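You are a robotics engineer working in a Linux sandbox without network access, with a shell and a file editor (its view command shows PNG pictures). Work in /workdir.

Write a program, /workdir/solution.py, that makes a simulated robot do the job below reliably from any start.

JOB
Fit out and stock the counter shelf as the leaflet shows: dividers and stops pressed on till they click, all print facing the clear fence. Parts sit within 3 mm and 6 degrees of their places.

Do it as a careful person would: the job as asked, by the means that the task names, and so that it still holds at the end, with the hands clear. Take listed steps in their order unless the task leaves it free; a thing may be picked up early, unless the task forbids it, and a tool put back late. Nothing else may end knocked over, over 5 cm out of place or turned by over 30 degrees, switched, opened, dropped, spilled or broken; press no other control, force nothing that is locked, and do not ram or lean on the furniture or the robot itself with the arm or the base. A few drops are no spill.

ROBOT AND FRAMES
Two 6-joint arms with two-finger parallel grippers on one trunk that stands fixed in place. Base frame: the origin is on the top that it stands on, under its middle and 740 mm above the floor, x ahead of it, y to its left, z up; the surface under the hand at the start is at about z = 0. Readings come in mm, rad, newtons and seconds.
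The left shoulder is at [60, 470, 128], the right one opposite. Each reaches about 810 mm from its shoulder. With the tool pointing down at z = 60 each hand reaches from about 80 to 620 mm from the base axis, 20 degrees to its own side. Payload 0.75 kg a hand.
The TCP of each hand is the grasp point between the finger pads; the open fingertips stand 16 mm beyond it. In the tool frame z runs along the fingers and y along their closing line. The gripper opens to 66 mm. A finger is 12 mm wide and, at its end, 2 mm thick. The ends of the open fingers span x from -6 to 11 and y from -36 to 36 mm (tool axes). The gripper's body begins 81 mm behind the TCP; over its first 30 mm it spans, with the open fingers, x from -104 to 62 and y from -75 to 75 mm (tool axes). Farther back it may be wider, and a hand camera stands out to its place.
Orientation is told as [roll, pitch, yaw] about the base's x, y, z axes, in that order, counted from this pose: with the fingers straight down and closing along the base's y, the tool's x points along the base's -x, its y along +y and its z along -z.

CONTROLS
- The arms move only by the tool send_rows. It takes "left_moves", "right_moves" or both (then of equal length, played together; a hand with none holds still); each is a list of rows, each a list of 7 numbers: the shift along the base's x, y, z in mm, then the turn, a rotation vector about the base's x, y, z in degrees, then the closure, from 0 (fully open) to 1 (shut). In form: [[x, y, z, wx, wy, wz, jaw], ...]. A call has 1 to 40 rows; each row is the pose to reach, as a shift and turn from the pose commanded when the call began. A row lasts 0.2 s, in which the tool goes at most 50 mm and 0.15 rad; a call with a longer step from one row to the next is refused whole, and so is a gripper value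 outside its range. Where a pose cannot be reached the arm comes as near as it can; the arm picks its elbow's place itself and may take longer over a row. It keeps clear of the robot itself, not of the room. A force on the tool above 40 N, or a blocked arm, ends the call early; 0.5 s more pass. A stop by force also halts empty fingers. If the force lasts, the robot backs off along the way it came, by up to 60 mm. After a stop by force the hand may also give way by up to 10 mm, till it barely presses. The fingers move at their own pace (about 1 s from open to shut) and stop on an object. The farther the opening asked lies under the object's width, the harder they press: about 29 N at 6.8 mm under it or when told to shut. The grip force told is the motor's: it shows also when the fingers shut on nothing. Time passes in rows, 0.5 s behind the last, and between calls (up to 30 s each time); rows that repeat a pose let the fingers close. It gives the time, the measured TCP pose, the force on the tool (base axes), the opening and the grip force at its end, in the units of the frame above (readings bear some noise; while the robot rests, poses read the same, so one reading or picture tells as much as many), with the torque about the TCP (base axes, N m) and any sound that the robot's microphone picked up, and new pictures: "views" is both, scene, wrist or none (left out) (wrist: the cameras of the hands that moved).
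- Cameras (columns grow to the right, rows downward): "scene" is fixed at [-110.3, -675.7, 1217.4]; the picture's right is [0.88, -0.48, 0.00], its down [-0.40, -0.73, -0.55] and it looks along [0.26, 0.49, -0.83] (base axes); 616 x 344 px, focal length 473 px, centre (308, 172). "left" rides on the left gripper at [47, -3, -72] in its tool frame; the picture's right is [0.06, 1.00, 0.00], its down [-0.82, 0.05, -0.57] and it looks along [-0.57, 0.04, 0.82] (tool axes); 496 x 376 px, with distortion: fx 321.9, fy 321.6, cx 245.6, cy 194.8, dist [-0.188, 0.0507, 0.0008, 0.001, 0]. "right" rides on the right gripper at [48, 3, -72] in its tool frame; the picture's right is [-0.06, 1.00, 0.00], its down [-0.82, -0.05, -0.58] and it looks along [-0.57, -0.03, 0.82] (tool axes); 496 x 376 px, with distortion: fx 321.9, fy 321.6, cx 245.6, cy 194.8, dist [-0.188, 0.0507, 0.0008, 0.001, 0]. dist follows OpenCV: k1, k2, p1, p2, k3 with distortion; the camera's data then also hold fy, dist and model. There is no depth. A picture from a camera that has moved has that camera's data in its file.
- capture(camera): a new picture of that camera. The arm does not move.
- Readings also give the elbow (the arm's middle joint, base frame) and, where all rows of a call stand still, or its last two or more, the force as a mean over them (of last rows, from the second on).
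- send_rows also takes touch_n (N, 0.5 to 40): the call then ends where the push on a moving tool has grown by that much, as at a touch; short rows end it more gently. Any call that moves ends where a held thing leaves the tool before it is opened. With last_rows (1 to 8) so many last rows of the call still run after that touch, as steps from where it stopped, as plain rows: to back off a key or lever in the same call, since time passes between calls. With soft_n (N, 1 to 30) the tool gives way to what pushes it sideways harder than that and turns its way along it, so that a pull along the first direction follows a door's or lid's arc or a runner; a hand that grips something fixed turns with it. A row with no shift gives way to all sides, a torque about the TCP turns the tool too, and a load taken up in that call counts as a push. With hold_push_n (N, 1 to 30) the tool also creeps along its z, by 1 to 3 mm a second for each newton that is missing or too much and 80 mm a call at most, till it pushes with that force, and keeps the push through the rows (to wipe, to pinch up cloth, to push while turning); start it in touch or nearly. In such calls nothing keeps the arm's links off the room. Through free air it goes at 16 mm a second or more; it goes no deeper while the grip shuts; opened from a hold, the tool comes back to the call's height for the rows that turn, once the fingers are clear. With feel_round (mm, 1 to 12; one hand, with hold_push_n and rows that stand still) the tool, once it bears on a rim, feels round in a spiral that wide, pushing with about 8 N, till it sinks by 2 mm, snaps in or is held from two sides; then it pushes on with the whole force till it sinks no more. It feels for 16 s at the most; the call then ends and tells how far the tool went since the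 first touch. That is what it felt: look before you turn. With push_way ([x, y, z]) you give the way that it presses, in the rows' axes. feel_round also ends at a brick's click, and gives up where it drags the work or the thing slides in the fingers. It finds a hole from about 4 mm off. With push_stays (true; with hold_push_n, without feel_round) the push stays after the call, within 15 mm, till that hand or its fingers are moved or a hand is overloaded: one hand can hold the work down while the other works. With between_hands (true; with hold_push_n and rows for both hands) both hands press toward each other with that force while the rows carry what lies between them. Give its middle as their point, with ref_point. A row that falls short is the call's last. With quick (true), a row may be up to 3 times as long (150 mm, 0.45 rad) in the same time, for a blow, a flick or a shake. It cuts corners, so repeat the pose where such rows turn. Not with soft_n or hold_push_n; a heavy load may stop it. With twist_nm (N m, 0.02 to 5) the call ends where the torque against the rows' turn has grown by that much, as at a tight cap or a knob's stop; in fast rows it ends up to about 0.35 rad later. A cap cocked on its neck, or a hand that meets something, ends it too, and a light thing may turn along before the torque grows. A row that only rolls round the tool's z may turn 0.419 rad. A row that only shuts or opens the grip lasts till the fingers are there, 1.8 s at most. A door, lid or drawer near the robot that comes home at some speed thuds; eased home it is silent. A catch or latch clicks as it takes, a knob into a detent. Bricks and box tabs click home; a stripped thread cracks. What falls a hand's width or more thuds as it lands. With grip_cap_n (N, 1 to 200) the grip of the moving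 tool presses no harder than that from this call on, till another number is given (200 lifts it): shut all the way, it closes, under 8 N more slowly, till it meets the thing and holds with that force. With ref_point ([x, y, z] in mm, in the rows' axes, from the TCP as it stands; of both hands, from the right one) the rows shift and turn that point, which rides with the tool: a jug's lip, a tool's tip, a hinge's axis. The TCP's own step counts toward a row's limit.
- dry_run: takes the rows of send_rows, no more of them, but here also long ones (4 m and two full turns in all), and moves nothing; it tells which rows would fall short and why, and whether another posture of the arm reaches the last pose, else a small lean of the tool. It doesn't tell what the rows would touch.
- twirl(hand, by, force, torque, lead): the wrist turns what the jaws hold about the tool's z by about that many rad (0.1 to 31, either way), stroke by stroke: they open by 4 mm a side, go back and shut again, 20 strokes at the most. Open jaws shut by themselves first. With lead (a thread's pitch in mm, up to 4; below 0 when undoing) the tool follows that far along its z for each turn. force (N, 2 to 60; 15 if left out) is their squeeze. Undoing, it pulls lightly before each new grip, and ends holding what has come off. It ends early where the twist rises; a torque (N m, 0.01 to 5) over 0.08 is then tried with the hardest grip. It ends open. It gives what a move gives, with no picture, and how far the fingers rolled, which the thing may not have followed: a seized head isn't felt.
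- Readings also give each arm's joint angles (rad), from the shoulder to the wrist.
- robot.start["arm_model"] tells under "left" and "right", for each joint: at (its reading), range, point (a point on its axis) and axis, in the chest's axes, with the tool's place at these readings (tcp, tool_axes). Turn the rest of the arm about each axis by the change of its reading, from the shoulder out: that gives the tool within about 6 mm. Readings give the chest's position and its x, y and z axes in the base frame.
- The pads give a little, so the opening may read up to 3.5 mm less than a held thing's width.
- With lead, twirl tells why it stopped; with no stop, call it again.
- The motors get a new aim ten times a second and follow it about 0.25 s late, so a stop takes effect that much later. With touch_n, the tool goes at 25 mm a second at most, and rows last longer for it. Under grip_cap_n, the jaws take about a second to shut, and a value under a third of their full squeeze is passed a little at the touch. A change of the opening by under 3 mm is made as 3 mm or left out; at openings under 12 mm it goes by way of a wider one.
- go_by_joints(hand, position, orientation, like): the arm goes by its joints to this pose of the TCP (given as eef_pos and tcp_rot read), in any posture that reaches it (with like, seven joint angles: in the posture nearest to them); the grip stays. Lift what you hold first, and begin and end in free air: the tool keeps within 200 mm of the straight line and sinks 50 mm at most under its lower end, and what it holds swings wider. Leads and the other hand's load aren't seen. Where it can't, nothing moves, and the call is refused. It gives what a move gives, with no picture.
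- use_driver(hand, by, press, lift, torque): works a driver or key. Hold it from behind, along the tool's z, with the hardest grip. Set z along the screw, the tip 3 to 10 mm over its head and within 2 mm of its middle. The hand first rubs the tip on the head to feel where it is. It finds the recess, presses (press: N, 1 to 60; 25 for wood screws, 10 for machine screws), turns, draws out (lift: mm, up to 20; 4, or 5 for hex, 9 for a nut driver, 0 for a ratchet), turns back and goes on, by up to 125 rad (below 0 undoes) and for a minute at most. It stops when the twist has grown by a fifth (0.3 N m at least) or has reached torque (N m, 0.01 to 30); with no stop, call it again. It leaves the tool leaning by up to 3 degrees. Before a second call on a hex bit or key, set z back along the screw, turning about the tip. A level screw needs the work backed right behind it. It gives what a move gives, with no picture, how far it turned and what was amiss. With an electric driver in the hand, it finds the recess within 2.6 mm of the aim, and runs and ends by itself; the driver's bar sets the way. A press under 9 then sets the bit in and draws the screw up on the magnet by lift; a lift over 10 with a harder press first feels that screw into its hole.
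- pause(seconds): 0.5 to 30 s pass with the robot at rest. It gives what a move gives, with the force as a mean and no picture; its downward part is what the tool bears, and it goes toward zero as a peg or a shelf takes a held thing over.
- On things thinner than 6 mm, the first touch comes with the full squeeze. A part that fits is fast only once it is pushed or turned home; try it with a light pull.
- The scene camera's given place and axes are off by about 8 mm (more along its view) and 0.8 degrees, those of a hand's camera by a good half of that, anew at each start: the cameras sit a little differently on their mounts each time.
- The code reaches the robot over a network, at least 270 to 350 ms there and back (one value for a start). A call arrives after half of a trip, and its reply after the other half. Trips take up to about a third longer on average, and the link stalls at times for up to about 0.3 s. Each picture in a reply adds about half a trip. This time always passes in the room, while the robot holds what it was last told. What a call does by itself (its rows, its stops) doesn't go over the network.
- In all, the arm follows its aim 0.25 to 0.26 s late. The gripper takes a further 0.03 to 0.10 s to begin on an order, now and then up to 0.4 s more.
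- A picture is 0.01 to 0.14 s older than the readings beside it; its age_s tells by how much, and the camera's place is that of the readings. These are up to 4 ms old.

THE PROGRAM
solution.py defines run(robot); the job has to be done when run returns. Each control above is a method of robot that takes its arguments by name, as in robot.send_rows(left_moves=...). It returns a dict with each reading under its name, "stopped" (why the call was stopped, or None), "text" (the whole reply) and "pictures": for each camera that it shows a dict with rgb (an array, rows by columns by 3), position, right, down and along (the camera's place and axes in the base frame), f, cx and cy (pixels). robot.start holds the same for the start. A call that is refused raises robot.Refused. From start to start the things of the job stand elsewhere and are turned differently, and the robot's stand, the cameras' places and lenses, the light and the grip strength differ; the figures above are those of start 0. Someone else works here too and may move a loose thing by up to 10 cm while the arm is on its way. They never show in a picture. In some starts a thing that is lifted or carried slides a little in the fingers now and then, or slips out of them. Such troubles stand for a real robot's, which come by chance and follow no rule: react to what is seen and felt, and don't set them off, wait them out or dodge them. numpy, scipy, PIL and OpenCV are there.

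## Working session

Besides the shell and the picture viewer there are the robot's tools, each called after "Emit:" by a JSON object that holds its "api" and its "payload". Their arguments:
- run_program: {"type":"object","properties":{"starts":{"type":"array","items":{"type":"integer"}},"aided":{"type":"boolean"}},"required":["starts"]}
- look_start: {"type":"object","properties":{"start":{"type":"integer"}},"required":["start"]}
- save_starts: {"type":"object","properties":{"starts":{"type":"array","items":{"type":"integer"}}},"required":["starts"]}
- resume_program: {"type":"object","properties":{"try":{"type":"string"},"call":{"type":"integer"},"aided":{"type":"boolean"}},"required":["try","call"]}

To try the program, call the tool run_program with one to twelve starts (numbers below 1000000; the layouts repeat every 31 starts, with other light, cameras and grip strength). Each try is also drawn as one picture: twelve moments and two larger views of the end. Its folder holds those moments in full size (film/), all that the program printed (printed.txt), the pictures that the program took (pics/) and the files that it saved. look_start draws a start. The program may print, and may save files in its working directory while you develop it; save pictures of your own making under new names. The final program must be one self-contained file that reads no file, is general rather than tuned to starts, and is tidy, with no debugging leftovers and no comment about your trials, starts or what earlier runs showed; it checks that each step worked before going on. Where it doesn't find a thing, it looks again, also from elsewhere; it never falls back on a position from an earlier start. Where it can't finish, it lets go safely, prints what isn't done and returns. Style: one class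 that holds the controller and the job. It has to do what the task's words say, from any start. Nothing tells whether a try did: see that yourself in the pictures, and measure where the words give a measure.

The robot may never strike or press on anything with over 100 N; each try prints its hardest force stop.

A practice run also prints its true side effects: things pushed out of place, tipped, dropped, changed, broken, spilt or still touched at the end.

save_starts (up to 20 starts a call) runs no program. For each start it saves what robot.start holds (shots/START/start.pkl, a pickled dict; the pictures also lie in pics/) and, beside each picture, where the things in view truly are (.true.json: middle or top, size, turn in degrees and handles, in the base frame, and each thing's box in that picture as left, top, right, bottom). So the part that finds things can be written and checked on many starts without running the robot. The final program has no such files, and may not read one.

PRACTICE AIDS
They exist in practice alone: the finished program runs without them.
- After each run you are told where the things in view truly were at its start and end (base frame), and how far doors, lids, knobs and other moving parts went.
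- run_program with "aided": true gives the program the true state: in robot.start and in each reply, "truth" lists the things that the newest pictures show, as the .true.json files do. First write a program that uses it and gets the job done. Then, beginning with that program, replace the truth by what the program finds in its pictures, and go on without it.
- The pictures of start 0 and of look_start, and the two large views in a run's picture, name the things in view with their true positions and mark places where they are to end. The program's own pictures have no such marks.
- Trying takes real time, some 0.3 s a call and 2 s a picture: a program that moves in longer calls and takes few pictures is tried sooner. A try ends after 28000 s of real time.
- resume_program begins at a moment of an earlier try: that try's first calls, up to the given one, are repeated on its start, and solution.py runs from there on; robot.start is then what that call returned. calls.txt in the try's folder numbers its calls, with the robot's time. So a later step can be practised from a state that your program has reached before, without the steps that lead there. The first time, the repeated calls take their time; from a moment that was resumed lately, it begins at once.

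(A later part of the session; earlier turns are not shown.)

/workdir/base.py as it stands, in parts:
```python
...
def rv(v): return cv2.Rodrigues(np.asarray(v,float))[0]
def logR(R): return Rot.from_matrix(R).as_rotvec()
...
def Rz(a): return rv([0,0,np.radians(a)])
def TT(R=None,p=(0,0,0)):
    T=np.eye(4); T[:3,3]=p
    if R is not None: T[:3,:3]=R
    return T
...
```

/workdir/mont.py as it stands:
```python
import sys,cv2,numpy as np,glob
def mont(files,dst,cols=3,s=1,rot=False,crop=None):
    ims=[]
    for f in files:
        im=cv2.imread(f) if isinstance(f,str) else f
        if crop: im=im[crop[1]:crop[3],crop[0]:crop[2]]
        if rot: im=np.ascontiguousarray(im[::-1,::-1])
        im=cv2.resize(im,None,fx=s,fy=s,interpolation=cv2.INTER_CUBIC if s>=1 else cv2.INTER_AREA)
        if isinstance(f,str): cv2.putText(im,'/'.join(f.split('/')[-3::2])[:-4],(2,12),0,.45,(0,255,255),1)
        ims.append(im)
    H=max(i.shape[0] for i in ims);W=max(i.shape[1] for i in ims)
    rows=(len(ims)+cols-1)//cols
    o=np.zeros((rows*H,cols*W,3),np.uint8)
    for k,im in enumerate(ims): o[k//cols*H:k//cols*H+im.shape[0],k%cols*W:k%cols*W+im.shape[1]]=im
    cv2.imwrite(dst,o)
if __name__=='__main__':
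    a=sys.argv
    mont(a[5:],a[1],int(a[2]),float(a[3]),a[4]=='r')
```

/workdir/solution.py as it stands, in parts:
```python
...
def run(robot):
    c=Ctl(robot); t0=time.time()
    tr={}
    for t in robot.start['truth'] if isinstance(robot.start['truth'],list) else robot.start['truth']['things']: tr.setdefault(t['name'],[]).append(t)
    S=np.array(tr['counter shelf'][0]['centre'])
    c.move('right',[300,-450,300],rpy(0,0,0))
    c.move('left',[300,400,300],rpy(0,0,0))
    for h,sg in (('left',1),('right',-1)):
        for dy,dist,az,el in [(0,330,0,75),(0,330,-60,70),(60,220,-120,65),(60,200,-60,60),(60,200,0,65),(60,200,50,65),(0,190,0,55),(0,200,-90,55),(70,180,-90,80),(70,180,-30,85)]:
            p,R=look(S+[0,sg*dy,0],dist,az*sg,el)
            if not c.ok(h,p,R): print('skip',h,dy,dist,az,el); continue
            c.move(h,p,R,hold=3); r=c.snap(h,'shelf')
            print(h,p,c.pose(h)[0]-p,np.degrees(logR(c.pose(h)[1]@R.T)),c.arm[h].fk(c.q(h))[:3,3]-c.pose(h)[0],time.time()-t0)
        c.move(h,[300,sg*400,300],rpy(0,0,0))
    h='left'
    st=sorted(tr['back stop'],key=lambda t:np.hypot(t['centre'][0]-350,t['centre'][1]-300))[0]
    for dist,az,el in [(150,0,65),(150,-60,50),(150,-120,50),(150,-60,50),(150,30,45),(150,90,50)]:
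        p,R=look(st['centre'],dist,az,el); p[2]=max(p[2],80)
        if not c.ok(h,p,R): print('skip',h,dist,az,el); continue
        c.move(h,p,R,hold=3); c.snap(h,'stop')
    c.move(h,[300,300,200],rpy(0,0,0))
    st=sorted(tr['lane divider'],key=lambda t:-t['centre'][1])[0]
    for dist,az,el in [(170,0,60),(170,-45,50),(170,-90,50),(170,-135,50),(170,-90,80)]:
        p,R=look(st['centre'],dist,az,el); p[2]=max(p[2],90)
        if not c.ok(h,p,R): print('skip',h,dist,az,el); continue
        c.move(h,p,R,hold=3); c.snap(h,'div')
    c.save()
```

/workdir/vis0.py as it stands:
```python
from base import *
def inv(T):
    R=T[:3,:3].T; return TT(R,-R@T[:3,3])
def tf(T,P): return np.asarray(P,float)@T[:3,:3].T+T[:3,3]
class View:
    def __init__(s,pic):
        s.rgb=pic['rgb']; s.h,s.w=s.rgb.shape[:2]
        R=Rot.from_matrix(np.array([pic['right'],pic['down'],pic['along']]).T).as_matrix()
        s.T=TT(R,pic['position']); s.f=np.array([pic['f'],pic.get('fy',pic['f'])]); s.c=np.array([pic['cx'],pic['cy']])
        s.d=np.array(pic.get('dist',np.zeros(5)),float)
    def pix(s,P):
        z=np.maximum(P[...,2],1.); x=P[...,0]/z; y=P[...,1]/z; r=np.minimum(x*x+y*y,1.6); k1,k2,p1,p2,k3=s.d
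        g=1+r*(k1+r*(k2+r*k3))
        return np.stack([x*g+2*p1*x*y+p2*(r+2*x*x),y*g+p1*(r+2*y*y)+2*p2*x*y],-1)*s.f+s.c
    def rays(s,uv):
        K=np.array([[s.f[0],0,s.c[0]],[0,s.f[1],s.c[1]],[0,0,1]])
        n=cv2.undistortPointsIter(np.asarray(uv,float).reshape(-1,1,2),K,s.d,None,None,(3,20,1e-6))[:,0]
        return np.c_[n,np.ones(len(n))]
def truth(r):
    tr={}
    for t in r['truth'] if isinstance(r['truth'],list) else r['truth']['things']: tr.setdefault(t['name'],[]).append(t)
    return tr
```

View /workdir/v/a.png

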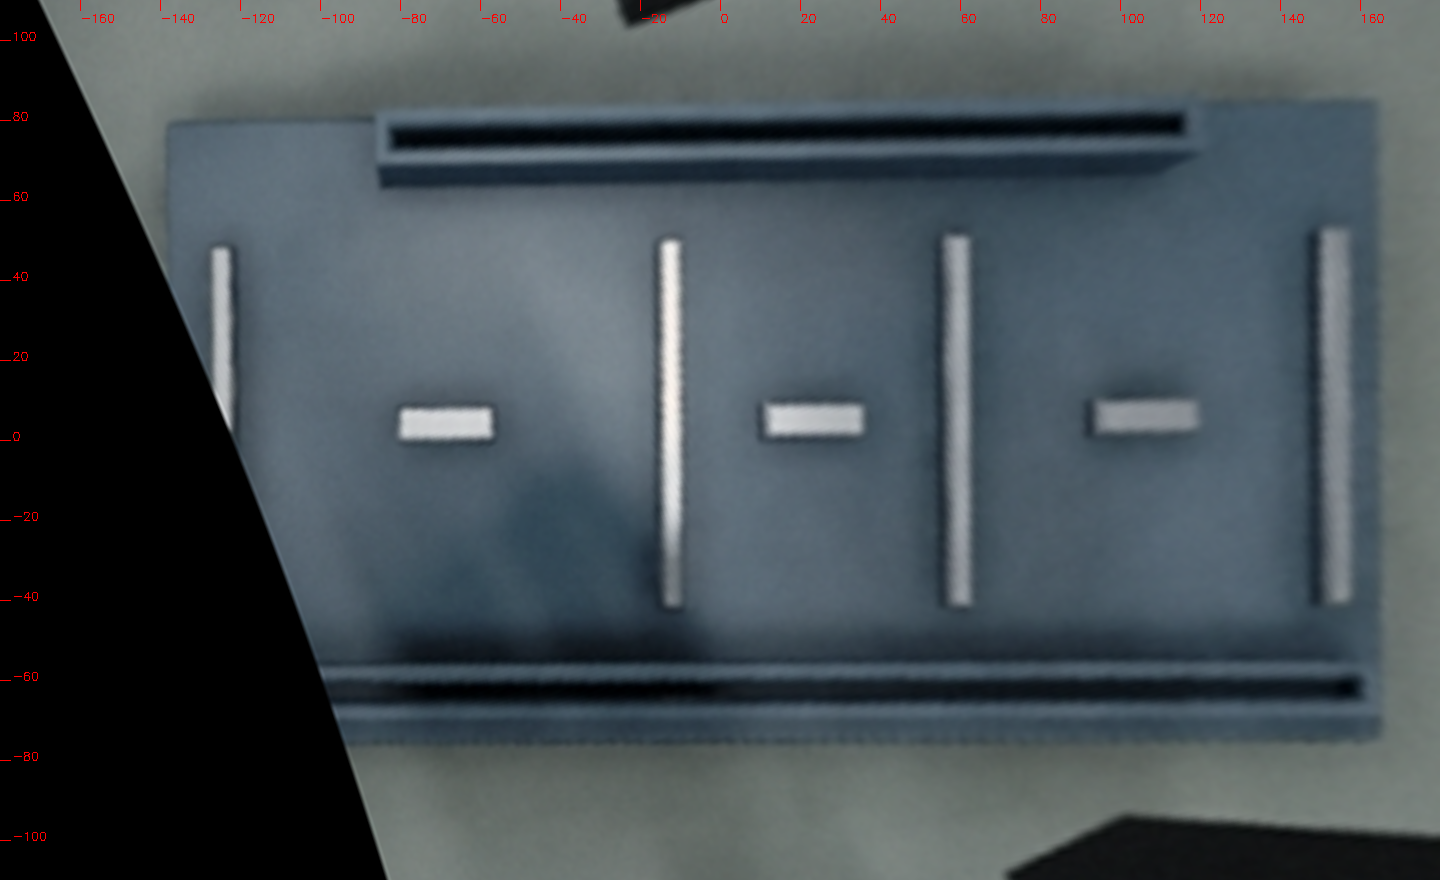

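```bash
cd /workdir; cat > vis.py <<'E'
from vis0 import *
class Shape:
    def __init__(s,step=4.):
        s.step=step; s.E=[]; s.boxes=[]
    def edge(s,a,b,n1,n2,w=1.,trim=1.,n=None):
        a=np.array(a,float);b=np.array(b,float);L=np.linalg.norm(b-a);t=(b-a)/L
        n=n or max(1,int(round((L-2*trim)/s.step)))
        for k in range(n): s.E.append(np.r_[a+t*(trim+(L-2*trim)*(k+.5)/n),t,n1,n2,w])
    def box(s,lo,hi,w=1.,skip='',solid=True):
        B=np.array([lo,hi],float); I=np.eye(3)
        if solid: s.boxes.append(B)
        for k in range(3):
            i,j=(k+1)%3,(k+2)%3
            for a in (0,1):
                for b in (0,1):
                    if 'xyz'[i]+'-+'[a] in skip or 'xyz'[j]+'-+'[b] in skip: continue
                    p=B.copy(); p[:,i]=B[a,i]; p[:,j]=B[b,j]
                    s.edge(p[0],p[1],I[i]*(2*a-1),I[j]*(2*b-1),w,.5)
    def done(s):
        E=np.array(s.E); s.P,s.D,s.N1,s.N2,s.W=E[:,:3],E[:,3:6],E[:,6:9],E[:,9:12],E[:,12]; s.B=np.array(s.boxes).reshape(-1,2,3); return s
    def hides(s,eye,P,shrink=.3):
        if not len(s.B): return np.zeros(len(P),bool)
        d=P-eye; d=np.where(np.abs(d)<1e-9,1e-9,d)[:,None]
        a=(s.B[:,0]+shrink-eye)/d; b=(s.B[:,1]-shrink-eye)/d
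        t0=np.minimum(a,b).max(2); t1=np.maximum(a,b).min(2)
        return ((t0<t1)&(t0<1)&(t1>0)).any(1)
def prep(v):
    if hasattr(v,'g'): return
    im=np.log(cv2.GaussianBlur(v.rgb.astype(np.float32),(0,0),.6)+25)
    v.g=(cv2.Scharr(im,-1,1,0)/32,cv2.Scharr(im,-1,0,1)/32)
    if not hasattr(v,'mask'):
        d=(cv2.blur(v.rgb,(3,3)).max(2)<42).astype(np.uint8)
        d=cv2.morphologyEx(d,cv2.MORPH_OPEN,np.ones((13,13),np.uint8))
        v.mask=cv2.dilate(d,np.ones((13,13),np.uint8))>0
def visible(v,sh,T,others=()):
    eye=inv(T)[:3,3]; e=eye-sh.P; e/=np.linalg.norm(e,axis=1)[:,None]
    ok=np.maximum((e*sh.N1).sum(1),(e*sh.N2).sum(1))>.02
    Q=tf(T,sh.P); uv=v.pix(Q)
    ok&=(Q[:,2]>20)&(np.hypot(Q[:,0],Q[:,1])<1.25*Q[:,2])&(uv[:,0]>3)&(uv[:,0]<v.w-4)&(uv[:,1]>3)&(uv[:,1]<v.h-4)
    i=np.flatnonzero(ok); i=i[~v.mask[uv[i,1].astype(int),uv[i,0].astype(int)]]
    i=i[~sh.hides(eye,sh.P[i])]
    for so,To in others:
        Ti=inv(To); i=i[~so.hides(Ti[:3,3],tf(Ti,Q[i]),-1.)]
    return i
def search(v,sh,T,rad,others=(),K=4):
    prep(v); i=visible(v,sh,T,others)
    Q=tf(T,sh.P[i]); uv=v.pix(Q); t=v.pix(Q+sh.D[i]@T[:3,:3].T*.5)-uv; L=np.linalg.norm(t,axis=1)
    k=L>.15*.5*v.f[0]/Q[:,2]; i,uv,t=i[k],uv[k],t[k]/L[k,None]; n=np.c_[-t[:,1],t[:,0]]
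    if len(i)<3: return None
    o=np.arange(-rad-1,rad+1.01,.5); S=0;A=0
    for a in (-1.5,0,1.5):
        m=(uv[:,None]+o[None,:,None]*n[:,None]+a*t[:,None]).astype(np.float32)
        gx,gy=[cv2.remap(g,m[...,0],m[...,1],cv2.INTER_LINEAR) for g in v.g]
        S=S+gx*n[:,0,None,None]+gy*n[:,1,None,None]; A=A+gx*t[:,0,None,None]+gy*t[:,1,None,None]
    S=np.sqrt((S**2).mean(2))/3; A=np.sqrt((A**2).mean(2))/3
    c=S[:,1:-1]; pk=(c>S[:,:-2])&(c>=S[:,2:])
    mk=v.mask[np.clip(m[...,1].astype(int),0,v.h-1),np.clip(m[...,0].astype(int),0,v.w-1)][:,1:-1]
    st=np.where(pk&~mk,np.maximum(c-1.5*A[:,1:-1],0),0)
    j=np.argsort(-st,axis=1)[:,:K]; r=np.arange(len(i))[:,None]
    l,c,rr=S[r,j],S[r,j+1],S[r,j+2]
    off=o[j+1]+.5*np.clip(.5*(l-rr)/np.minimum(l-2*c+rr,-1e-9),-.5,.5)
    st=st[r,j]; st=st**2/(st**2+.015**2)*np.sqrt(np.minimum(st/np.maximum(st[:,:1],1e-9),1))
    return i,n,(uv*n).sum(1)[:,None]+off,st
def dT(d): return TT(rv(d[3:]),d[:3])
def jac(v,sh,T,i,n):
    P=sh.P[i]; Q=tf(T,P); u=(v.pix(Q)*n).sum(1)
    g=np.stack([((v.pix(Q+T[:3,k]*.05)*n).sum(1)-u)/.05 for k in range(3)],1)
    return u,np.c_[g,np.cross(P,g)]
def fit(v,sh,T0,sig=(10,10,10,.1,.1,.1),rads=(12,6,3,2),others=(),T=None):
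    T=T0 if T is None else T; Pi=np.diag(1/np.array(sig,float)**2)
    for rad in rads:
        m=search(v,sh,T,rad,others)
        if m is None: return T,0,0,None
        i,n,c,st=m
        for s in np.geomspace(rad*.6,max(rad*.25,.5),4):
            u,J=jac(v,sh,T,i,n); e=c-u[:,None]; w=st*np.exp(-.5*(e/s)**2); W=w.sum(1)
            r=(w*e).sum(1)/(W+1e-9); wt=sh.W[i]*W/(W+.15)/s**2*.3
            D=inv(T0)@T; d0=np.r_[D[:3,3],logR(D[:3,:3])]
            H=(J.T*wt)@J+Pi; T=T@dT(np.linalg.solve(H,J.T@(wt*r)-Pi@d0))
    u,J=jac(v,sh,T,i,n); q=(st*np.exp(-.5*((c-u[:,None])/.8)**2)).max(1)
    return T,float(np.average(q,weights=sh.W[i])),len(i),H
def draw(v,items,s=2,im=None,crop=None):
    prep(v)
    im=cv2.resize(v.rgb[...,::-1],None,fx=s,fy=s,interpolation=cv2.INTER_CUBIC)
    for k,(sh,T) in enumerate(items):
        i=visible(v,sh,T)
        for p in v.pix(tf(T,sh.P[i])): cv2.circle(im,tuple(np.round(((p+.5)*s-.5)*4).astype(int)),4,[(0,0,255),(0,255,0),(255,0,255),(255,255,0)][k%4],-1,cv2.LINE_AA,2)
    if crop is not None: im=im[int(crop[1]*s):int(crop[3]*s),int(crop[0]*s):int(crop[2]*s)]
    return np.ascontiguousarray(im[::-1,::-1])
E
cat > shelf_fit.py <<'E'
from vis import *
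from mont import mont
PAR=dict(deck=14,r0=-133.5,r1=-24.5,r2=44.5,r3=133.5,rw=3,ry0=-44,ry1=46,rh=20,s0=-79,s1=10,s2=89,sy=1,sl=12,sw=4.5,sh=20,fy=-64,fo=6.5,fi=3,fxo=143,fxi=139,fh=24,hy=68,ho=6.5,hi=3,hxo=95,hxi=92)
def shelf(p):
    s=Shape(4); d=p['deck']
    s.box([-148,-78,0],[148,78,d])
    for k in range(4): s.box([p[f'r{k}']-p['rw'],p['ry0'],d],[p[f'r{k}']+p['rw'],p['ry1'],p['rh']])
    for k in range(3): s.box([p[f's{k}']-p['sl'],p['sy']-p['sw'],d],[p[f's{k}']+p['sl'],p['sy']+p['sw'],p['sh']])
    for c,h in (('f',p['fh']),('h',38)):
        y=p[c+'y']; s.box([-p[c+'xo'],y-p[c+'o'],d],[p[c+'xo'],y+p[c+'o'],h])
        x,w=p[c+'xi'],p[c+'i']; C=[(-x,y-w,h),(x,y-w,h),(x,y+w,h),(-x,y+w,h)]
        for k in range(4): s.edge(C[k],C[(k+1)%4],[0,0,1],[0,0,1])
    return s.done()
def multi(v,sh,T0,n=40,seed=0):
    rg=np.random.default_rng(seed); best=None
    for k in range(n):
        T=TT(rv(rg.normal(0,.03,3)),rg.normal(0,4,3))@T0
        r=fit(v,sh,T,rads=(14,8,4,2))
        if best is None or r[1]>best[1]: best=r
    return best
if __name__=='__main__':
    sh=shelf(PAR); out=[]
    for run in (13,1,0):
        L=pickle.load(open(f'runs/005_start{run}/log.pkl','rb'))
        S=truth(L[0][2])['counter shelf'][0]; Ts=TT(Rz(S['yaw']),[*S['centre'][:2],0])
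        for tag,h,r in L:
            if tag!='shelf': continue
            v=View(r['pictures'][h]); T0=inv(v.T)@Ts
            T,q,n,H=multi(v,sh,T0,12); E=Ts@inv(T)
            out.append((run,h,r,T,q,Ts))
            print(run,h,round(q,2),n,E[:3,3]-v.T[:3,3],np.degrees(logR(v.T[:3,:3].T@E[:3,:3])))
    pickle.dump(out,open('shelfposes.pkl','wb'))
    mont([draw(View(r['pictures'][h]),[(sh,T)]) for run,h,r,T,q,Ts in out[2:18:4]],'v/a.png',2,.9)
E
time python3 shelf_fit.py
```

```text
13 left 0.73 1047 [ 7.3  7.  -9.1] [-1.  -3.3  2. ]
13 left 0.53 918 [ 2.3 -5.8 -5.3] [-0.  -1.2  2.8]
13 left 0.6 969 [ 3.4  0.8 -7. ] [-0.5 -2.   2.5]
13 left 0.59 652 [-1.8  6.2 -5.9] [ 0.3 -2.3  2. ]
13 left 0.54 381 [-2.1 15.  -8.3] [ 0.6 -2.3  2.4]
13 left 0.68 657 [-5.   2.8 -9.1] [-0.1 -1.9  2.4]
13 left 0.51 781 [ 6.9  0.2 -5.2] [-1.2 -2.9  1.8]
13 left 0.64 768 [  2.2   1.8 -10.4] [-1.3 -1.5  2.4]
13 left 0.56 740 [ 2.8  3.  -2. ] [ 1.1 -2.1  2.3]
13 right 0.67 1015 [4.6 2.1 3.6] [ 2.8 -0.2  0.4]
13 right 0.6 1099 [-2.4 -6.7 -3.5] [-0.1  1.2  1.6]
13 right 0.64 1008 [-0.9 -2.6 -3.2] [-0.7 -0.4  1.4]
13 right 0.59 903 [-2.  -4.8 -7. ] [-0.6  0.6  2.4]
13 right 0.62 714 [-1.8  1.3  0.8] [ 2.2 -0.9  1. ]
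13 right 0.68 581 [-1.2  0.9  1.5] [ 2.3 -1.3  0.8]
13 right 0.62 740 [0.1 0.8 0.8] [ 2.7 -1.   1.2]
13 right 0.62 726 [ 0.7 -4.5 -4.8] [-1.   0.3  2.2]
13 right 0.59 784 [ 2.2 -4.5 -3.5] [-0.5  1.4  1.7]
13 right 0.64 650 [-0.4 -2.8 -1.6] [1.1 1.2 1.7]
1 left 0.67 986 [-1.2 -1.2  3.1] [1.9 3.  0. ]
1 left 0.62 822 [3.2 3.4 0.7] [ 2.5 -0.9 -1.4]
1 left 0.62 772 [ 0.2  2.5 -0.9] [1.7 1.9 1. ]
1 left 0.67 527 [ 4.3  1.7 -1.8] [-1.   2.3  1. ]
1 left 0.68 585 [ 1.7  5.  -2.5] [-2.7 -0.1 -0.6]
1 left 0.65 588 [ 5.   1.4 -1.6] [-1.4  2.   0.7]
1 left 0.62 815 [-0.8  3.5  2.5] [3.1 0.6 0. ]
1 left 0.59 794 [0.8 2.5 3.4] [ 2.4  1.4 -0.1]
1 left 0.61 618 [-1.7  0.9  0.8] [-0.5  3.2  0.6]
1 right 0.69 956 [-9.4  7.8 -2.7] [-1.4 -3.4 -3.7]
1 right 0.67 758 [-1.   6.4 -0.6] [ 3.6  0.1 -4. ]
1 right 0.69 877 [-5.6  3.8 -3.9] [-1.5 -1.2 -6.2]
1 right 0.64 490 [-0.3  6.6 -4.6] [-3.4  0.6 -3.4]
1 right 0.67 620 [-9.4  3.2 -5.1] [-3.7  4.9 -0.5]
1 right 0.64 628 [-6.4  4.6 -5.1] [-4.6  2.4 -2.5]
1 right 0.61 753 [-5.   4.8  0.7] [ 2.1 -0.5 -5.7]
1 right 0.59 829 [-6.3  3.4 -2. ] [ 0.3 -3.  -5.1]
1 right 0.63 628 [-11.5   2.6  -7.4] [-4.6 -2.6 -3.7]
0 left 0.6 866 [-8.7 -6.3  3.1] [ 0.4  4.6 -0.9]
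0 left 0.55 884 [16.9  0.1  2.5] [ 1.7 -2.1 -3.1]
0 left 0.67 718 [-7.9  0.3 -1.2] [-0.1  3.3  1.3]
0 left 0.65 579 [-7.7 -6.9 -3.1] [-3.3  1.7 -0.6]
0 left 0.69 534 [-3.7 -8.  -2.8] [-2.6 -1.  -2.8]
0 left 0.56 734 [-9.2 -8.3 -4.9] [-3.9  0.7 -1.3]
0 left 0.61 813 [-3.8  3.2  4.4] [2.7 2.7 1.1]
0 left 0.58 781 [-2.4  0.8  4. ] [ 1.5  3.3 -0.8]
0 left 0.59 613 [-5.9 -0.8 -0. ] [-2.1  2.8 -1.5]
0 right 0.39 1071 [118.6   7.   -2.2] [15.2 -3.5 -2.8]
0 right 0.35 986 [76.1  9.4  0.6] [7.3 4.5 2.1]
0 right 0.38 886 [16.4 13.  -6.4] [ 4.1  3.3 -1.4]
0 right 0.5 735 [5.4 7.7 1.7] [ 1.2 -2.8 -8.1]
0 right 0.35 476 [-10.9  -4.2 -16. ] [-9.8  0.1 -3.2]
0 right 0.31 559 [ 10.4 -10.1  -0.3] [-0.4  0.9 -0.1]
0 right 0.31 628 [-14.9   0.9 -19.1] [-11.2  -0.   -1.6]
0 right 0.42 819 [ 7.1 11.6 10.8] [ 6.6  0.1 -5.1]
0 right 0.33 849 [34.2  7.1 -4.5] [ 2.6  5.  -0.4]
0 right 0.39 660 [17.5 -1.7 -0.5] [ 0.5 -0.6 -4.2]
real	0m29.628s
user	0m29.318s
sys	0m0.218s
```

View /workdir/v/a.png

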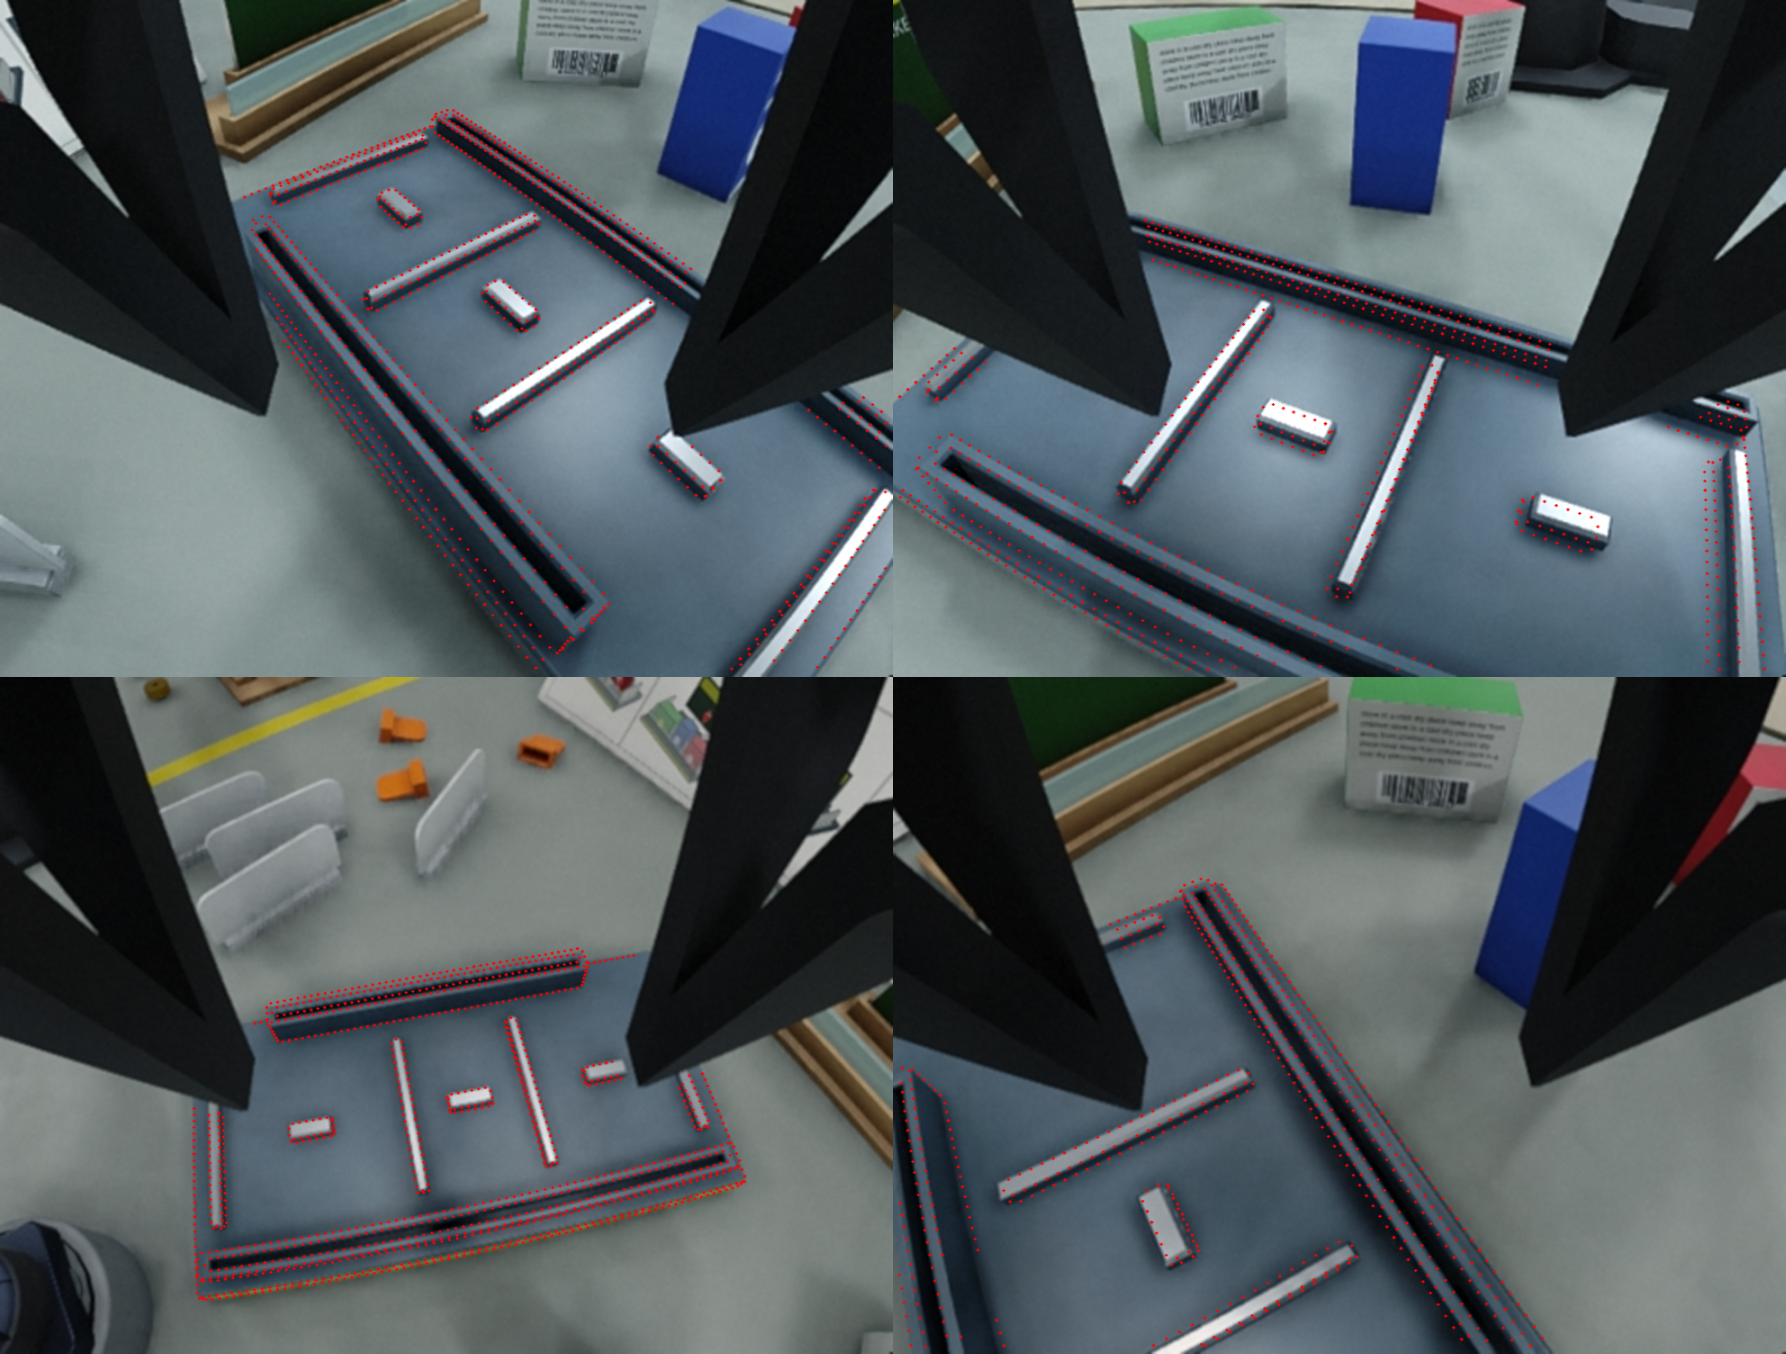

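```bash
cd /workdir; cat > bundle.py <<'E'
from vis import *
def bundle(make,PAR,views,Ts,rads,fixed=(),prior=2.,pose_sig=None):
    p=dict(PAR); keys=[k for k in p if k not in fixed]; Ts=list(Ts)
    for rad in rads:
        sh=make(p); dP=[]
        for k in keys:
            for eps in (1e-4,-1e-4):
                s2=make({**p,k:p[k]+eps})
                if len(s2.P)==len(sh.P): dP.append((s2.P-sh.P)/eps); break
        dP=np.array(dP); H=np.eye(len(keys))/prior**2; g=np.zeros(len(keys)); qs=[]; back=[]
        for a,v in enumerate(views):
            Ts[a],q,n,_=fit(v,sh,Ts[a],rads=(rad,),sig=(3,3,3,.03,.03,.03)); qs.append(q)
            i,n,c,st=search(v,sh,Ts[a],rad); u,J=jac(v,sh,Ts[a],i,n); s=rad*.4
            e=c-u[:,None]; w=st*np.exp(-.5*(e/s)**2); W=w.sum(1); r=(w*e).sum(1)/(W+1e-9); wt=sh.W[i]*W/(W+.15)*.3
            Jp=np.einsum('kij,ij->ik',dP[:,i],J[:,:3])
            A=np.linalg.inv((J.T*wt)@J+np.diag([.01]*3+[100]*3)); B=(J.T*wt)@Jp
            H+=(Jp.T*wt)@Jp-B.T@A@B; g+=Jp.T@(wt*r)-B.T@A@(J.T@(wt*r)); back.append(A@B)
        d=np.linalg.solve(H,g)
        for k,x in zip(keys,d): p[k]+=x
        for a in range(len(Ts)): Ts[a]=Ts[a]@dT(-back[a]@d)
    print(np.round(np.mean(qs),3),{k:round(float(x),2) for k,x in p.items()})
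    return p,Ts,qs
E
cat > t1.py <<'E'
from shelf_fit import *
from bundle import *
O=[o for o in pickle.load(open('shelfposes.pkl','rb')) if o[4]>.58]
V=[View(o[2]['pictures'][o[1]]) for o in O]; Ts=[o[3] for o in O]; p=PAR
for rads in ([5]*5,[4]*5,[3]*5,[2]*5): p,Ts,qs=bundle(shelf,p,V,Ts,rads)
print(np.round(qs,2)*100)
pickle.dump((p,Ts),open('p1.pkl','wb'))
sh=shelf(p)
mont([draw(V[k],[(sh,Ts[k])],4,crop=(130,60,370,240)) for k in (1,5,14,17)],'v/a.png',2,.9)
E
time python3 t1.py
```

```text
0.63 {'deck': 18.78, 'r0': -134.23, 'r1': -24.36, 'r2': 44.98, 'r3': 134.32, 'rw': 2.5, 'ry0': -45.18, 'ry1': 45.57, 'rh': 23.3, 's0': -79.29, 's1': 10.2, 's2': 89.6, 'sy': 0.79, 'sl': 11.91, 'sw': 4.05, 'sh': 23.98, 'fy': -64.53, 'fo': 6.33, 'fi': 2.33, 'fxo': 140.79, 'fxi': 136.52, 'fh': 27.77, 'hy': 66.91, 'ho': 6.3, 'hi': 2.3, 'hxo': 95.28, 'hxi': 91.49}
0.679 {'deck': 18.74, 'r0': -134.02, 'r1': -24.38, 'r2': 44.79, 'r3': 134.01, 'rw': 2.57, 'ry0': -45.04, 'ry1': 45.46, 'rh': 23.94, 's0': -79.16, 's1': 10.16, 's2': 89.36, 'sy': 0.84, 'sl': 11.9, 'sw': 4.0, 'sh': 24.32, 'fy': -64.4, 'fo': 6.44, 'fi': 2.36, 'fxo': 140.36, 'fxi': 136.16, 'fh': 27.98, 'hy': 66.86, 'ho': 6.43, 'hi': 2.3, 'hxo': 94.97, 'hxi': 91.17}
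0.725 {'deck': 18.58, 'r0': -133.74, 'r1': -24.35, 'r2': 44.7, 'r3': 133.74, 'rw': 2.71, 'ry0': -44.9, 'ry1': 45.51, 'rh': 24.12, 's0': -79.09, 's1': 10.18, 's2': 89.22, 'sy': 0.91, 'sl': 11.95, 'sw': 4.04, 'sh': 24.3, 'fy': -64.23, 'fo': 6.45, 'fi': 2.37, 'fxo': 140.14, 'fxi': 135.96, 'fh': 27.99, 'hy': 66.87, 'ho': 6.46, 'hi': 2.29, 'hxo': 94.82, 'hxi': 90.96}
0.758 {'deck': 18.56, 'r0': -133.59, 'r1': -24.37, 'r2': 44.73, 'r3': 133.66, 'rw': 2.89, 'ry0': -44.89, 'ry1': 45.78, 'rh': 23.97, 's0': -79.2, 's1': 10.17, 's2': 89.34, 'sy': 1.0, 'sl': 12.06, 'sw': 4.28, 'sh': 23.89, 'fy': -64.13, 'fo': 6.44, 'fi': 2.36, 'fxo': 140.09, 'fxi': 135.9, 'fh': 27.97, 'hy': 66.93, 'ho': 6.46, 'hi': 2.27, 'hxo': 94.87, 'hxi': 90.89}
[77. 71. 75. 79. 72. 78. 73. 73. 67. 68. 81. 78. 77. 77. 71. 71. 75. 72. 78. 77. 74. 80. 75. 80. 75. 78. 80. 77. 76. 72. 80. 80. 81. 69. 74. 78. 74. 81. 81. 79.]
real	0m21.676s
user	0m21.559s
sys	0m0.242s
```

View /workdir/v/a.png

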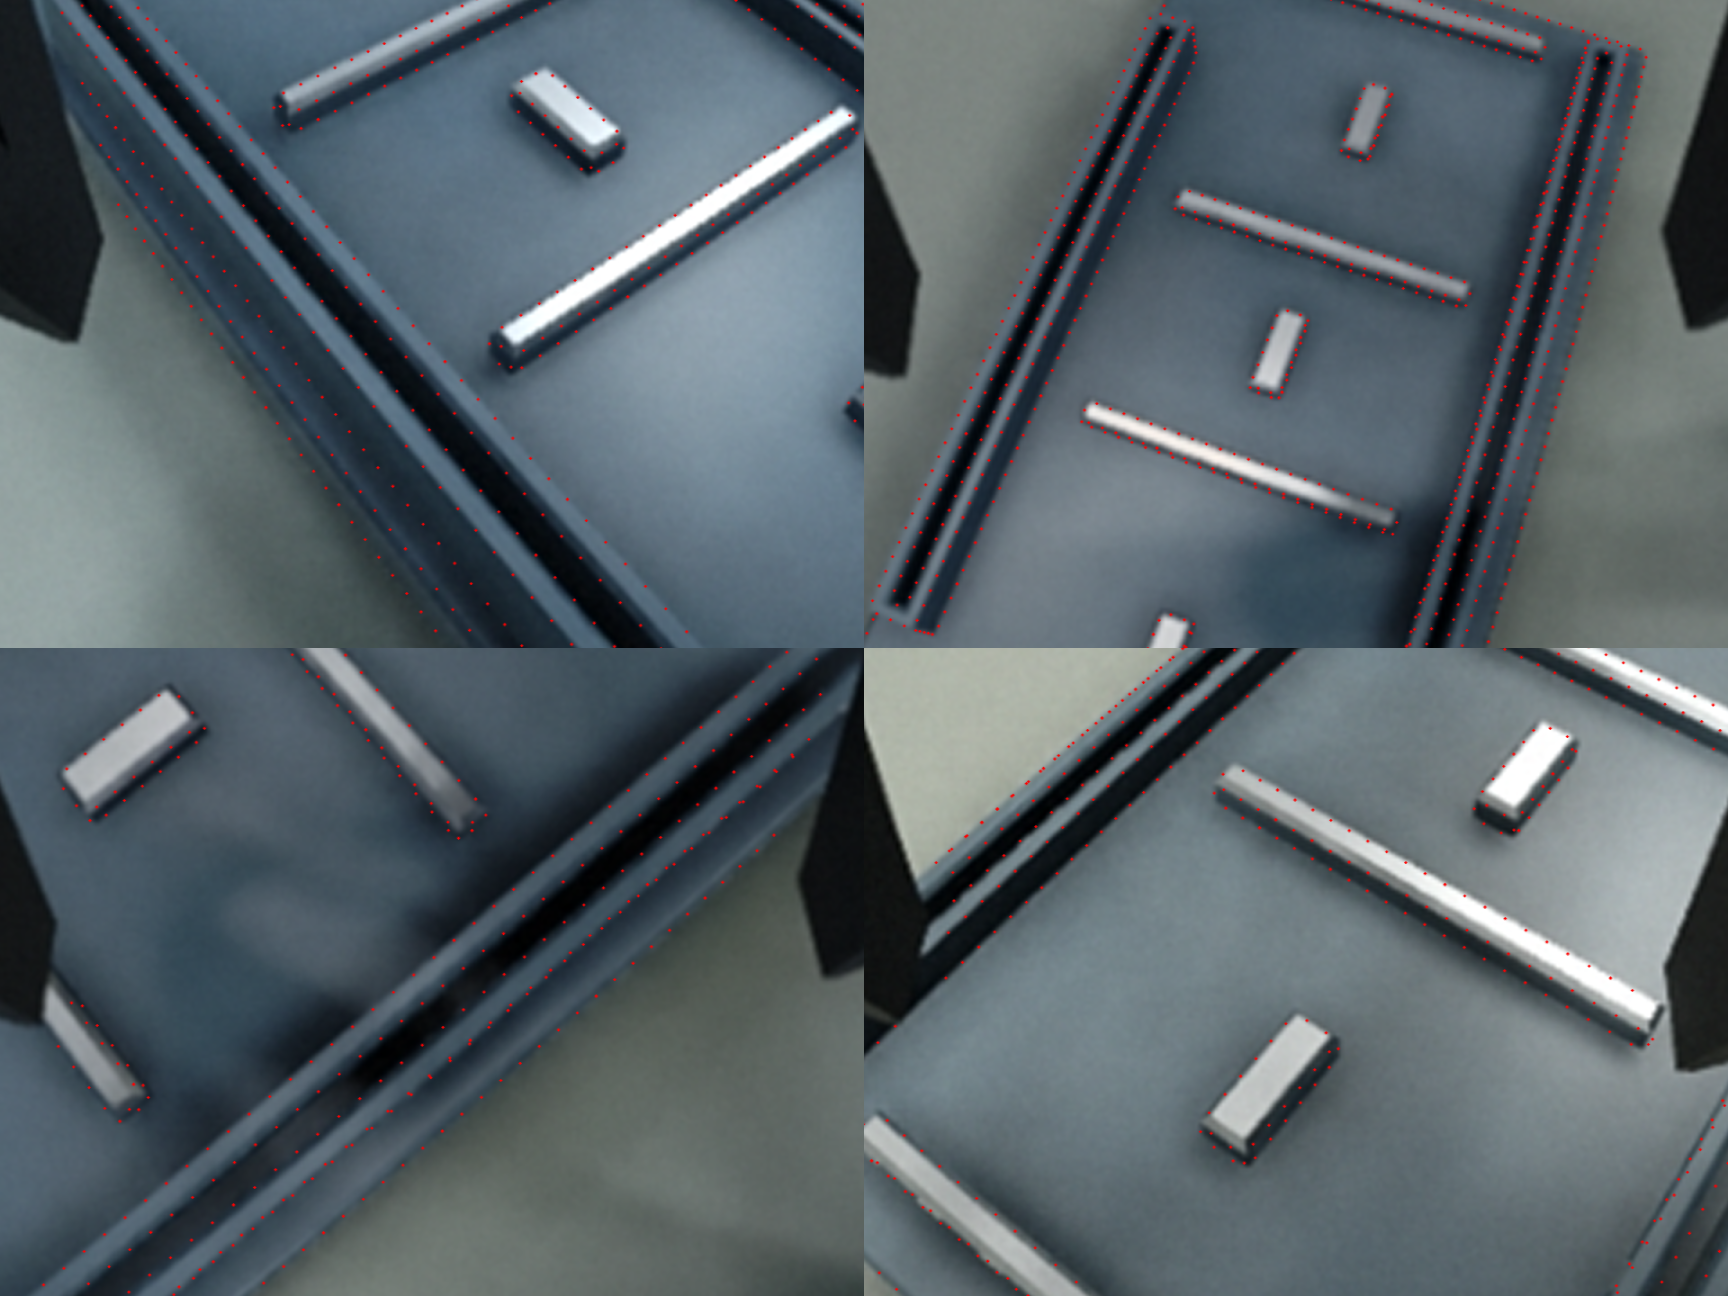

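```bash
cd /workdir; python3 - <<'E'
import re
s=open('vis.py').read()
s=s.replace("""    def done(s):""","""    def loft(s,rings,w=1.,smooth=False,skip=()):
        \"\"\"convex solid through rings of equally many corners\"\"\"
        A=np.array(rings,float); m,n=A.shape[:2]; mid=A.mean((0,1))
        def nrm(*P):
            P=np.array(P); v=np.cross(P,np.roll(P,-1,0)).sum(0); v/=np.linalg.norm(v); return v*np.sign(v@(P.mean(0)-mid))
        side=[[nrm(A[r,k],A[r,(k+1)%n],A[r+1,(k+1)%n],A[r+1,k]) for k in range(n)] for r in range(m-1)]
        F=[[nrm(*A[0])]*n]+side+[[nrm(*A[-1])]*n]; w=np.broadcast_to(w,m)
        for r in range(m):
            for k in range(n):
                if (r,k) not in skip and k not in skip: s.edge(A[r,k],A[r,(k+1)%n],F[r][k],F[r+1][k],w[r],.3)
                if r<m-1 and F[r+1][k]@F[r+1][k-1]<.5 and k not in skip and (k-1)%n not in skip and np.linalg.norm(A[r+1,k]-A[r,k])>2.5: s.edge(A[r,k],A[r+1,k],F[r+1][k-1],F[r+1][k],w[r],.3)
    def done(s):""")
s=s.replace("im=np.log(cv2.GaussianBlur(v.rgb.astype(np.float32),(0,0),.6)+25)\n    v.g=(cv2.Scharr(im,-1,1,0)/32,cv2.Scharr(im,-1,0,1)/32)",
"im=cv2.GaussianBlur(v.rgb.astype(np.float32),(0,0),.5); lv=32*(cv2.GaussianBlur(im.mean(2),(0,0),8)[...,None]+25)\n    v.g=(cv2.Scharr(im,-1,1,0)/lv,cv2.Scharr(im,-1,0,1)/lv)")
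s+='''
def rect(x,y,a,b,z): return [(x-a,y-b,z),(x+a,y-b,z),(x+a,y+b,z),(x-a,y+b,z)]
'''
open('vis.py','w').write(s)
E
cat > t1.py <<'E'
from shelf_fit import *
from bundle import *
def shelf(p):
    s=Shape(4); d=p['deck']
    s.box([-p['X'],-p['Y'],p['z0']],[p['X'],p['Y'],d])
    for x,y,a,b,h in [(p[f'r{k}'],p['ry'],p['rw'],p['rl'],p['rh']) for k in range(4)]+[(p[f's{k}'],p['sy'],p['sl'],p['sw'],p['sh']) for k in range(3)]:
        s.loft([rect(x,y,a,b,d),rect(x,y,a,b,h-p['cz']),rect(x,y,a-p['c'],b-p['c'],h)]); s.boxes.append([[x-a,y-b,d],[x+a,y+b,h-p['cz']]])
    for c,h in (('f',p['fh']),('h',38)):
        y=p[c+'y']; s.box([-p[c+'xo'],y-p[c+'o'],d],[p[c+'xo'],y+p[c+'o'],h])
        C=rect(0,y,p[c+'xi'],p[c+'i'],h)
        for k in range(4): s.edge(C[k],C[(k+1)%4],[0,0,1],[0,0,1])
    return s.done()
if __name__=='__main__':
    O=[o for o in pickle.load(open('shelfposes.pkl','rb')) if o[4]>.58]
    V=[View(o[2]['pictures'][o[1]]) for o in O]; p,Ts=pickle.load(open('p1.pkl','rb'))
    p.pop('ry0');p.pop('ry1'); p.update(X=148,Y=78,z0=0,ry=.5,rl=45.5,c=1.2,cz=1.5,rh=25,sh=25,rw=3.2,sw=4.5,sl=12.3)
    for rads in ([3]*5,[2]*8,[1.5]*8): p,Ts,qs=bundle(shelf,p,V,Ts,rads,fixed=('X',))
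    print(np.round(qs,2)*100)
    pickle.dump((p,Ts),open('p2.pkl','wb'))
E
time python3 t1.py
python3 - <<'E'
import cv2,numpy as np
def c(f,x,y,w,h,s,g=1):
    im=cv2.imread(f)[::-1,::-1][y:y+h,x:x+w].astype(float)
    im=np.clip((im-im.mean())*g+128,0,255).astype(np.uint8)
    return cv2.resize(im,None,fx=s,fy=s,interpolation=cv2.INTER_CUBIC)
f='runs/004_start0/pics/032_left.png';g='runs/004_start0/pics/027_left.png'
cv2.imwrite('v/a.png',np.vstack([np.hstack([c(f,115,245,120,100,6,2),c(g,245,125,120,100,6,2)]),np.hstack([c(g,245,235,120,60,6,2),c(g,140,300,120,60,6,2)])]))
E
```

```text
0.713 {'deck': 18.22, 'r0': -133.58, 'r1': -24.43, 'r2': 44.46, 'r3': 133.4, 'rw': 2.34, 'rh': 25.21, 's0': -78.94, 's1': 9.97, 's2': 88.96, 'sy': 0.93, 'sl': 11.63, 'sw': 3.82, 'sh': 25.17, 'fy': -64.23, 'fo': 6.34, 'fi': 2.77, 'fxo': 140.05, 'fxi': 136.16, 'fh': 28.1, 'hy': 66.78, 'ho': 6.4, 'hi': 2.6, 'hxo': 94.78, 'hxi': 91.08, 'X': 148.0, 'Y': 78.16, 'z0': 3.17, 'ry': 0.27, 'rl': 44.99, 'c': 0.23, 'cz': 1.54}
0.766 {'deck': 18.15, 'r0': -133.32, 'r1': -24.45, 'r2': 44.3, 'r3': 133.16, 'rw': 2.52, 'rh': 26.1, 's0': -78.89, 's1': 9.97, 's2': 88.81, 'sy': 0.98, 'sl': 11.62, 'sw': 4.05, 'sh': 25.83, 'fy': -64.15, 'fo': 6.34, 'fi': 2.73, 'fxo': 139.81, 'fxi': 135.81, 'fh': 28.06, 'hy': 66.61, 'ho': 6.39, 'hi': 2.52, 'hxo': 94.68, 'hxi': 90.85, 'X': 148.0, 'Y': 78.17, 'z0': 2.95, 'ry': 0.23, 'rl': 44.98, 'c': 0.68, 'cz': 2.5}
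0.777 {'deck': 18.22, 'r0': -133.2, 'r1': -24.42, 'r2': 44.3, 'r3': 133.13, 'rw': 2.65, 'rh': 26.1, 's0': -78.86, 's1': 9.99, 's2': 88.84, 'sy': 0.98, 'sl': 11.72, 'sw': 4.24, 'sh': 25.82, 'fy': -64.11, 'fo': 6.35, 'fi': 2.7, 'fxo': 139.76, 'fxi': 135.72, 'fh': 28.05, 'hy': 66.59, 'ho': 6.38, 'hi': 2.48, 'hxo': 94.63, 'hxi': 90.74, 'X': 148.0, 'Y': 78.11, 'z0': 2.81, 'ry': 0.27, 'rl': 44.99, 'c': 0.84, 'cz': 2.47}
[77. 73. 75. 81. 71. 79. 74. 72. 77. 73. 79. 79. 75. 75. 73. 76. 76. 79. 81. 80. 79. 81. 79. 81. 79. 76. 82. 82. 79. 80. 81. 81. 82. 73. 74. 79. 77. 80. 80. 75.]
real	0m31.198s
user	0m38.873s
sys	0m0.265s
```

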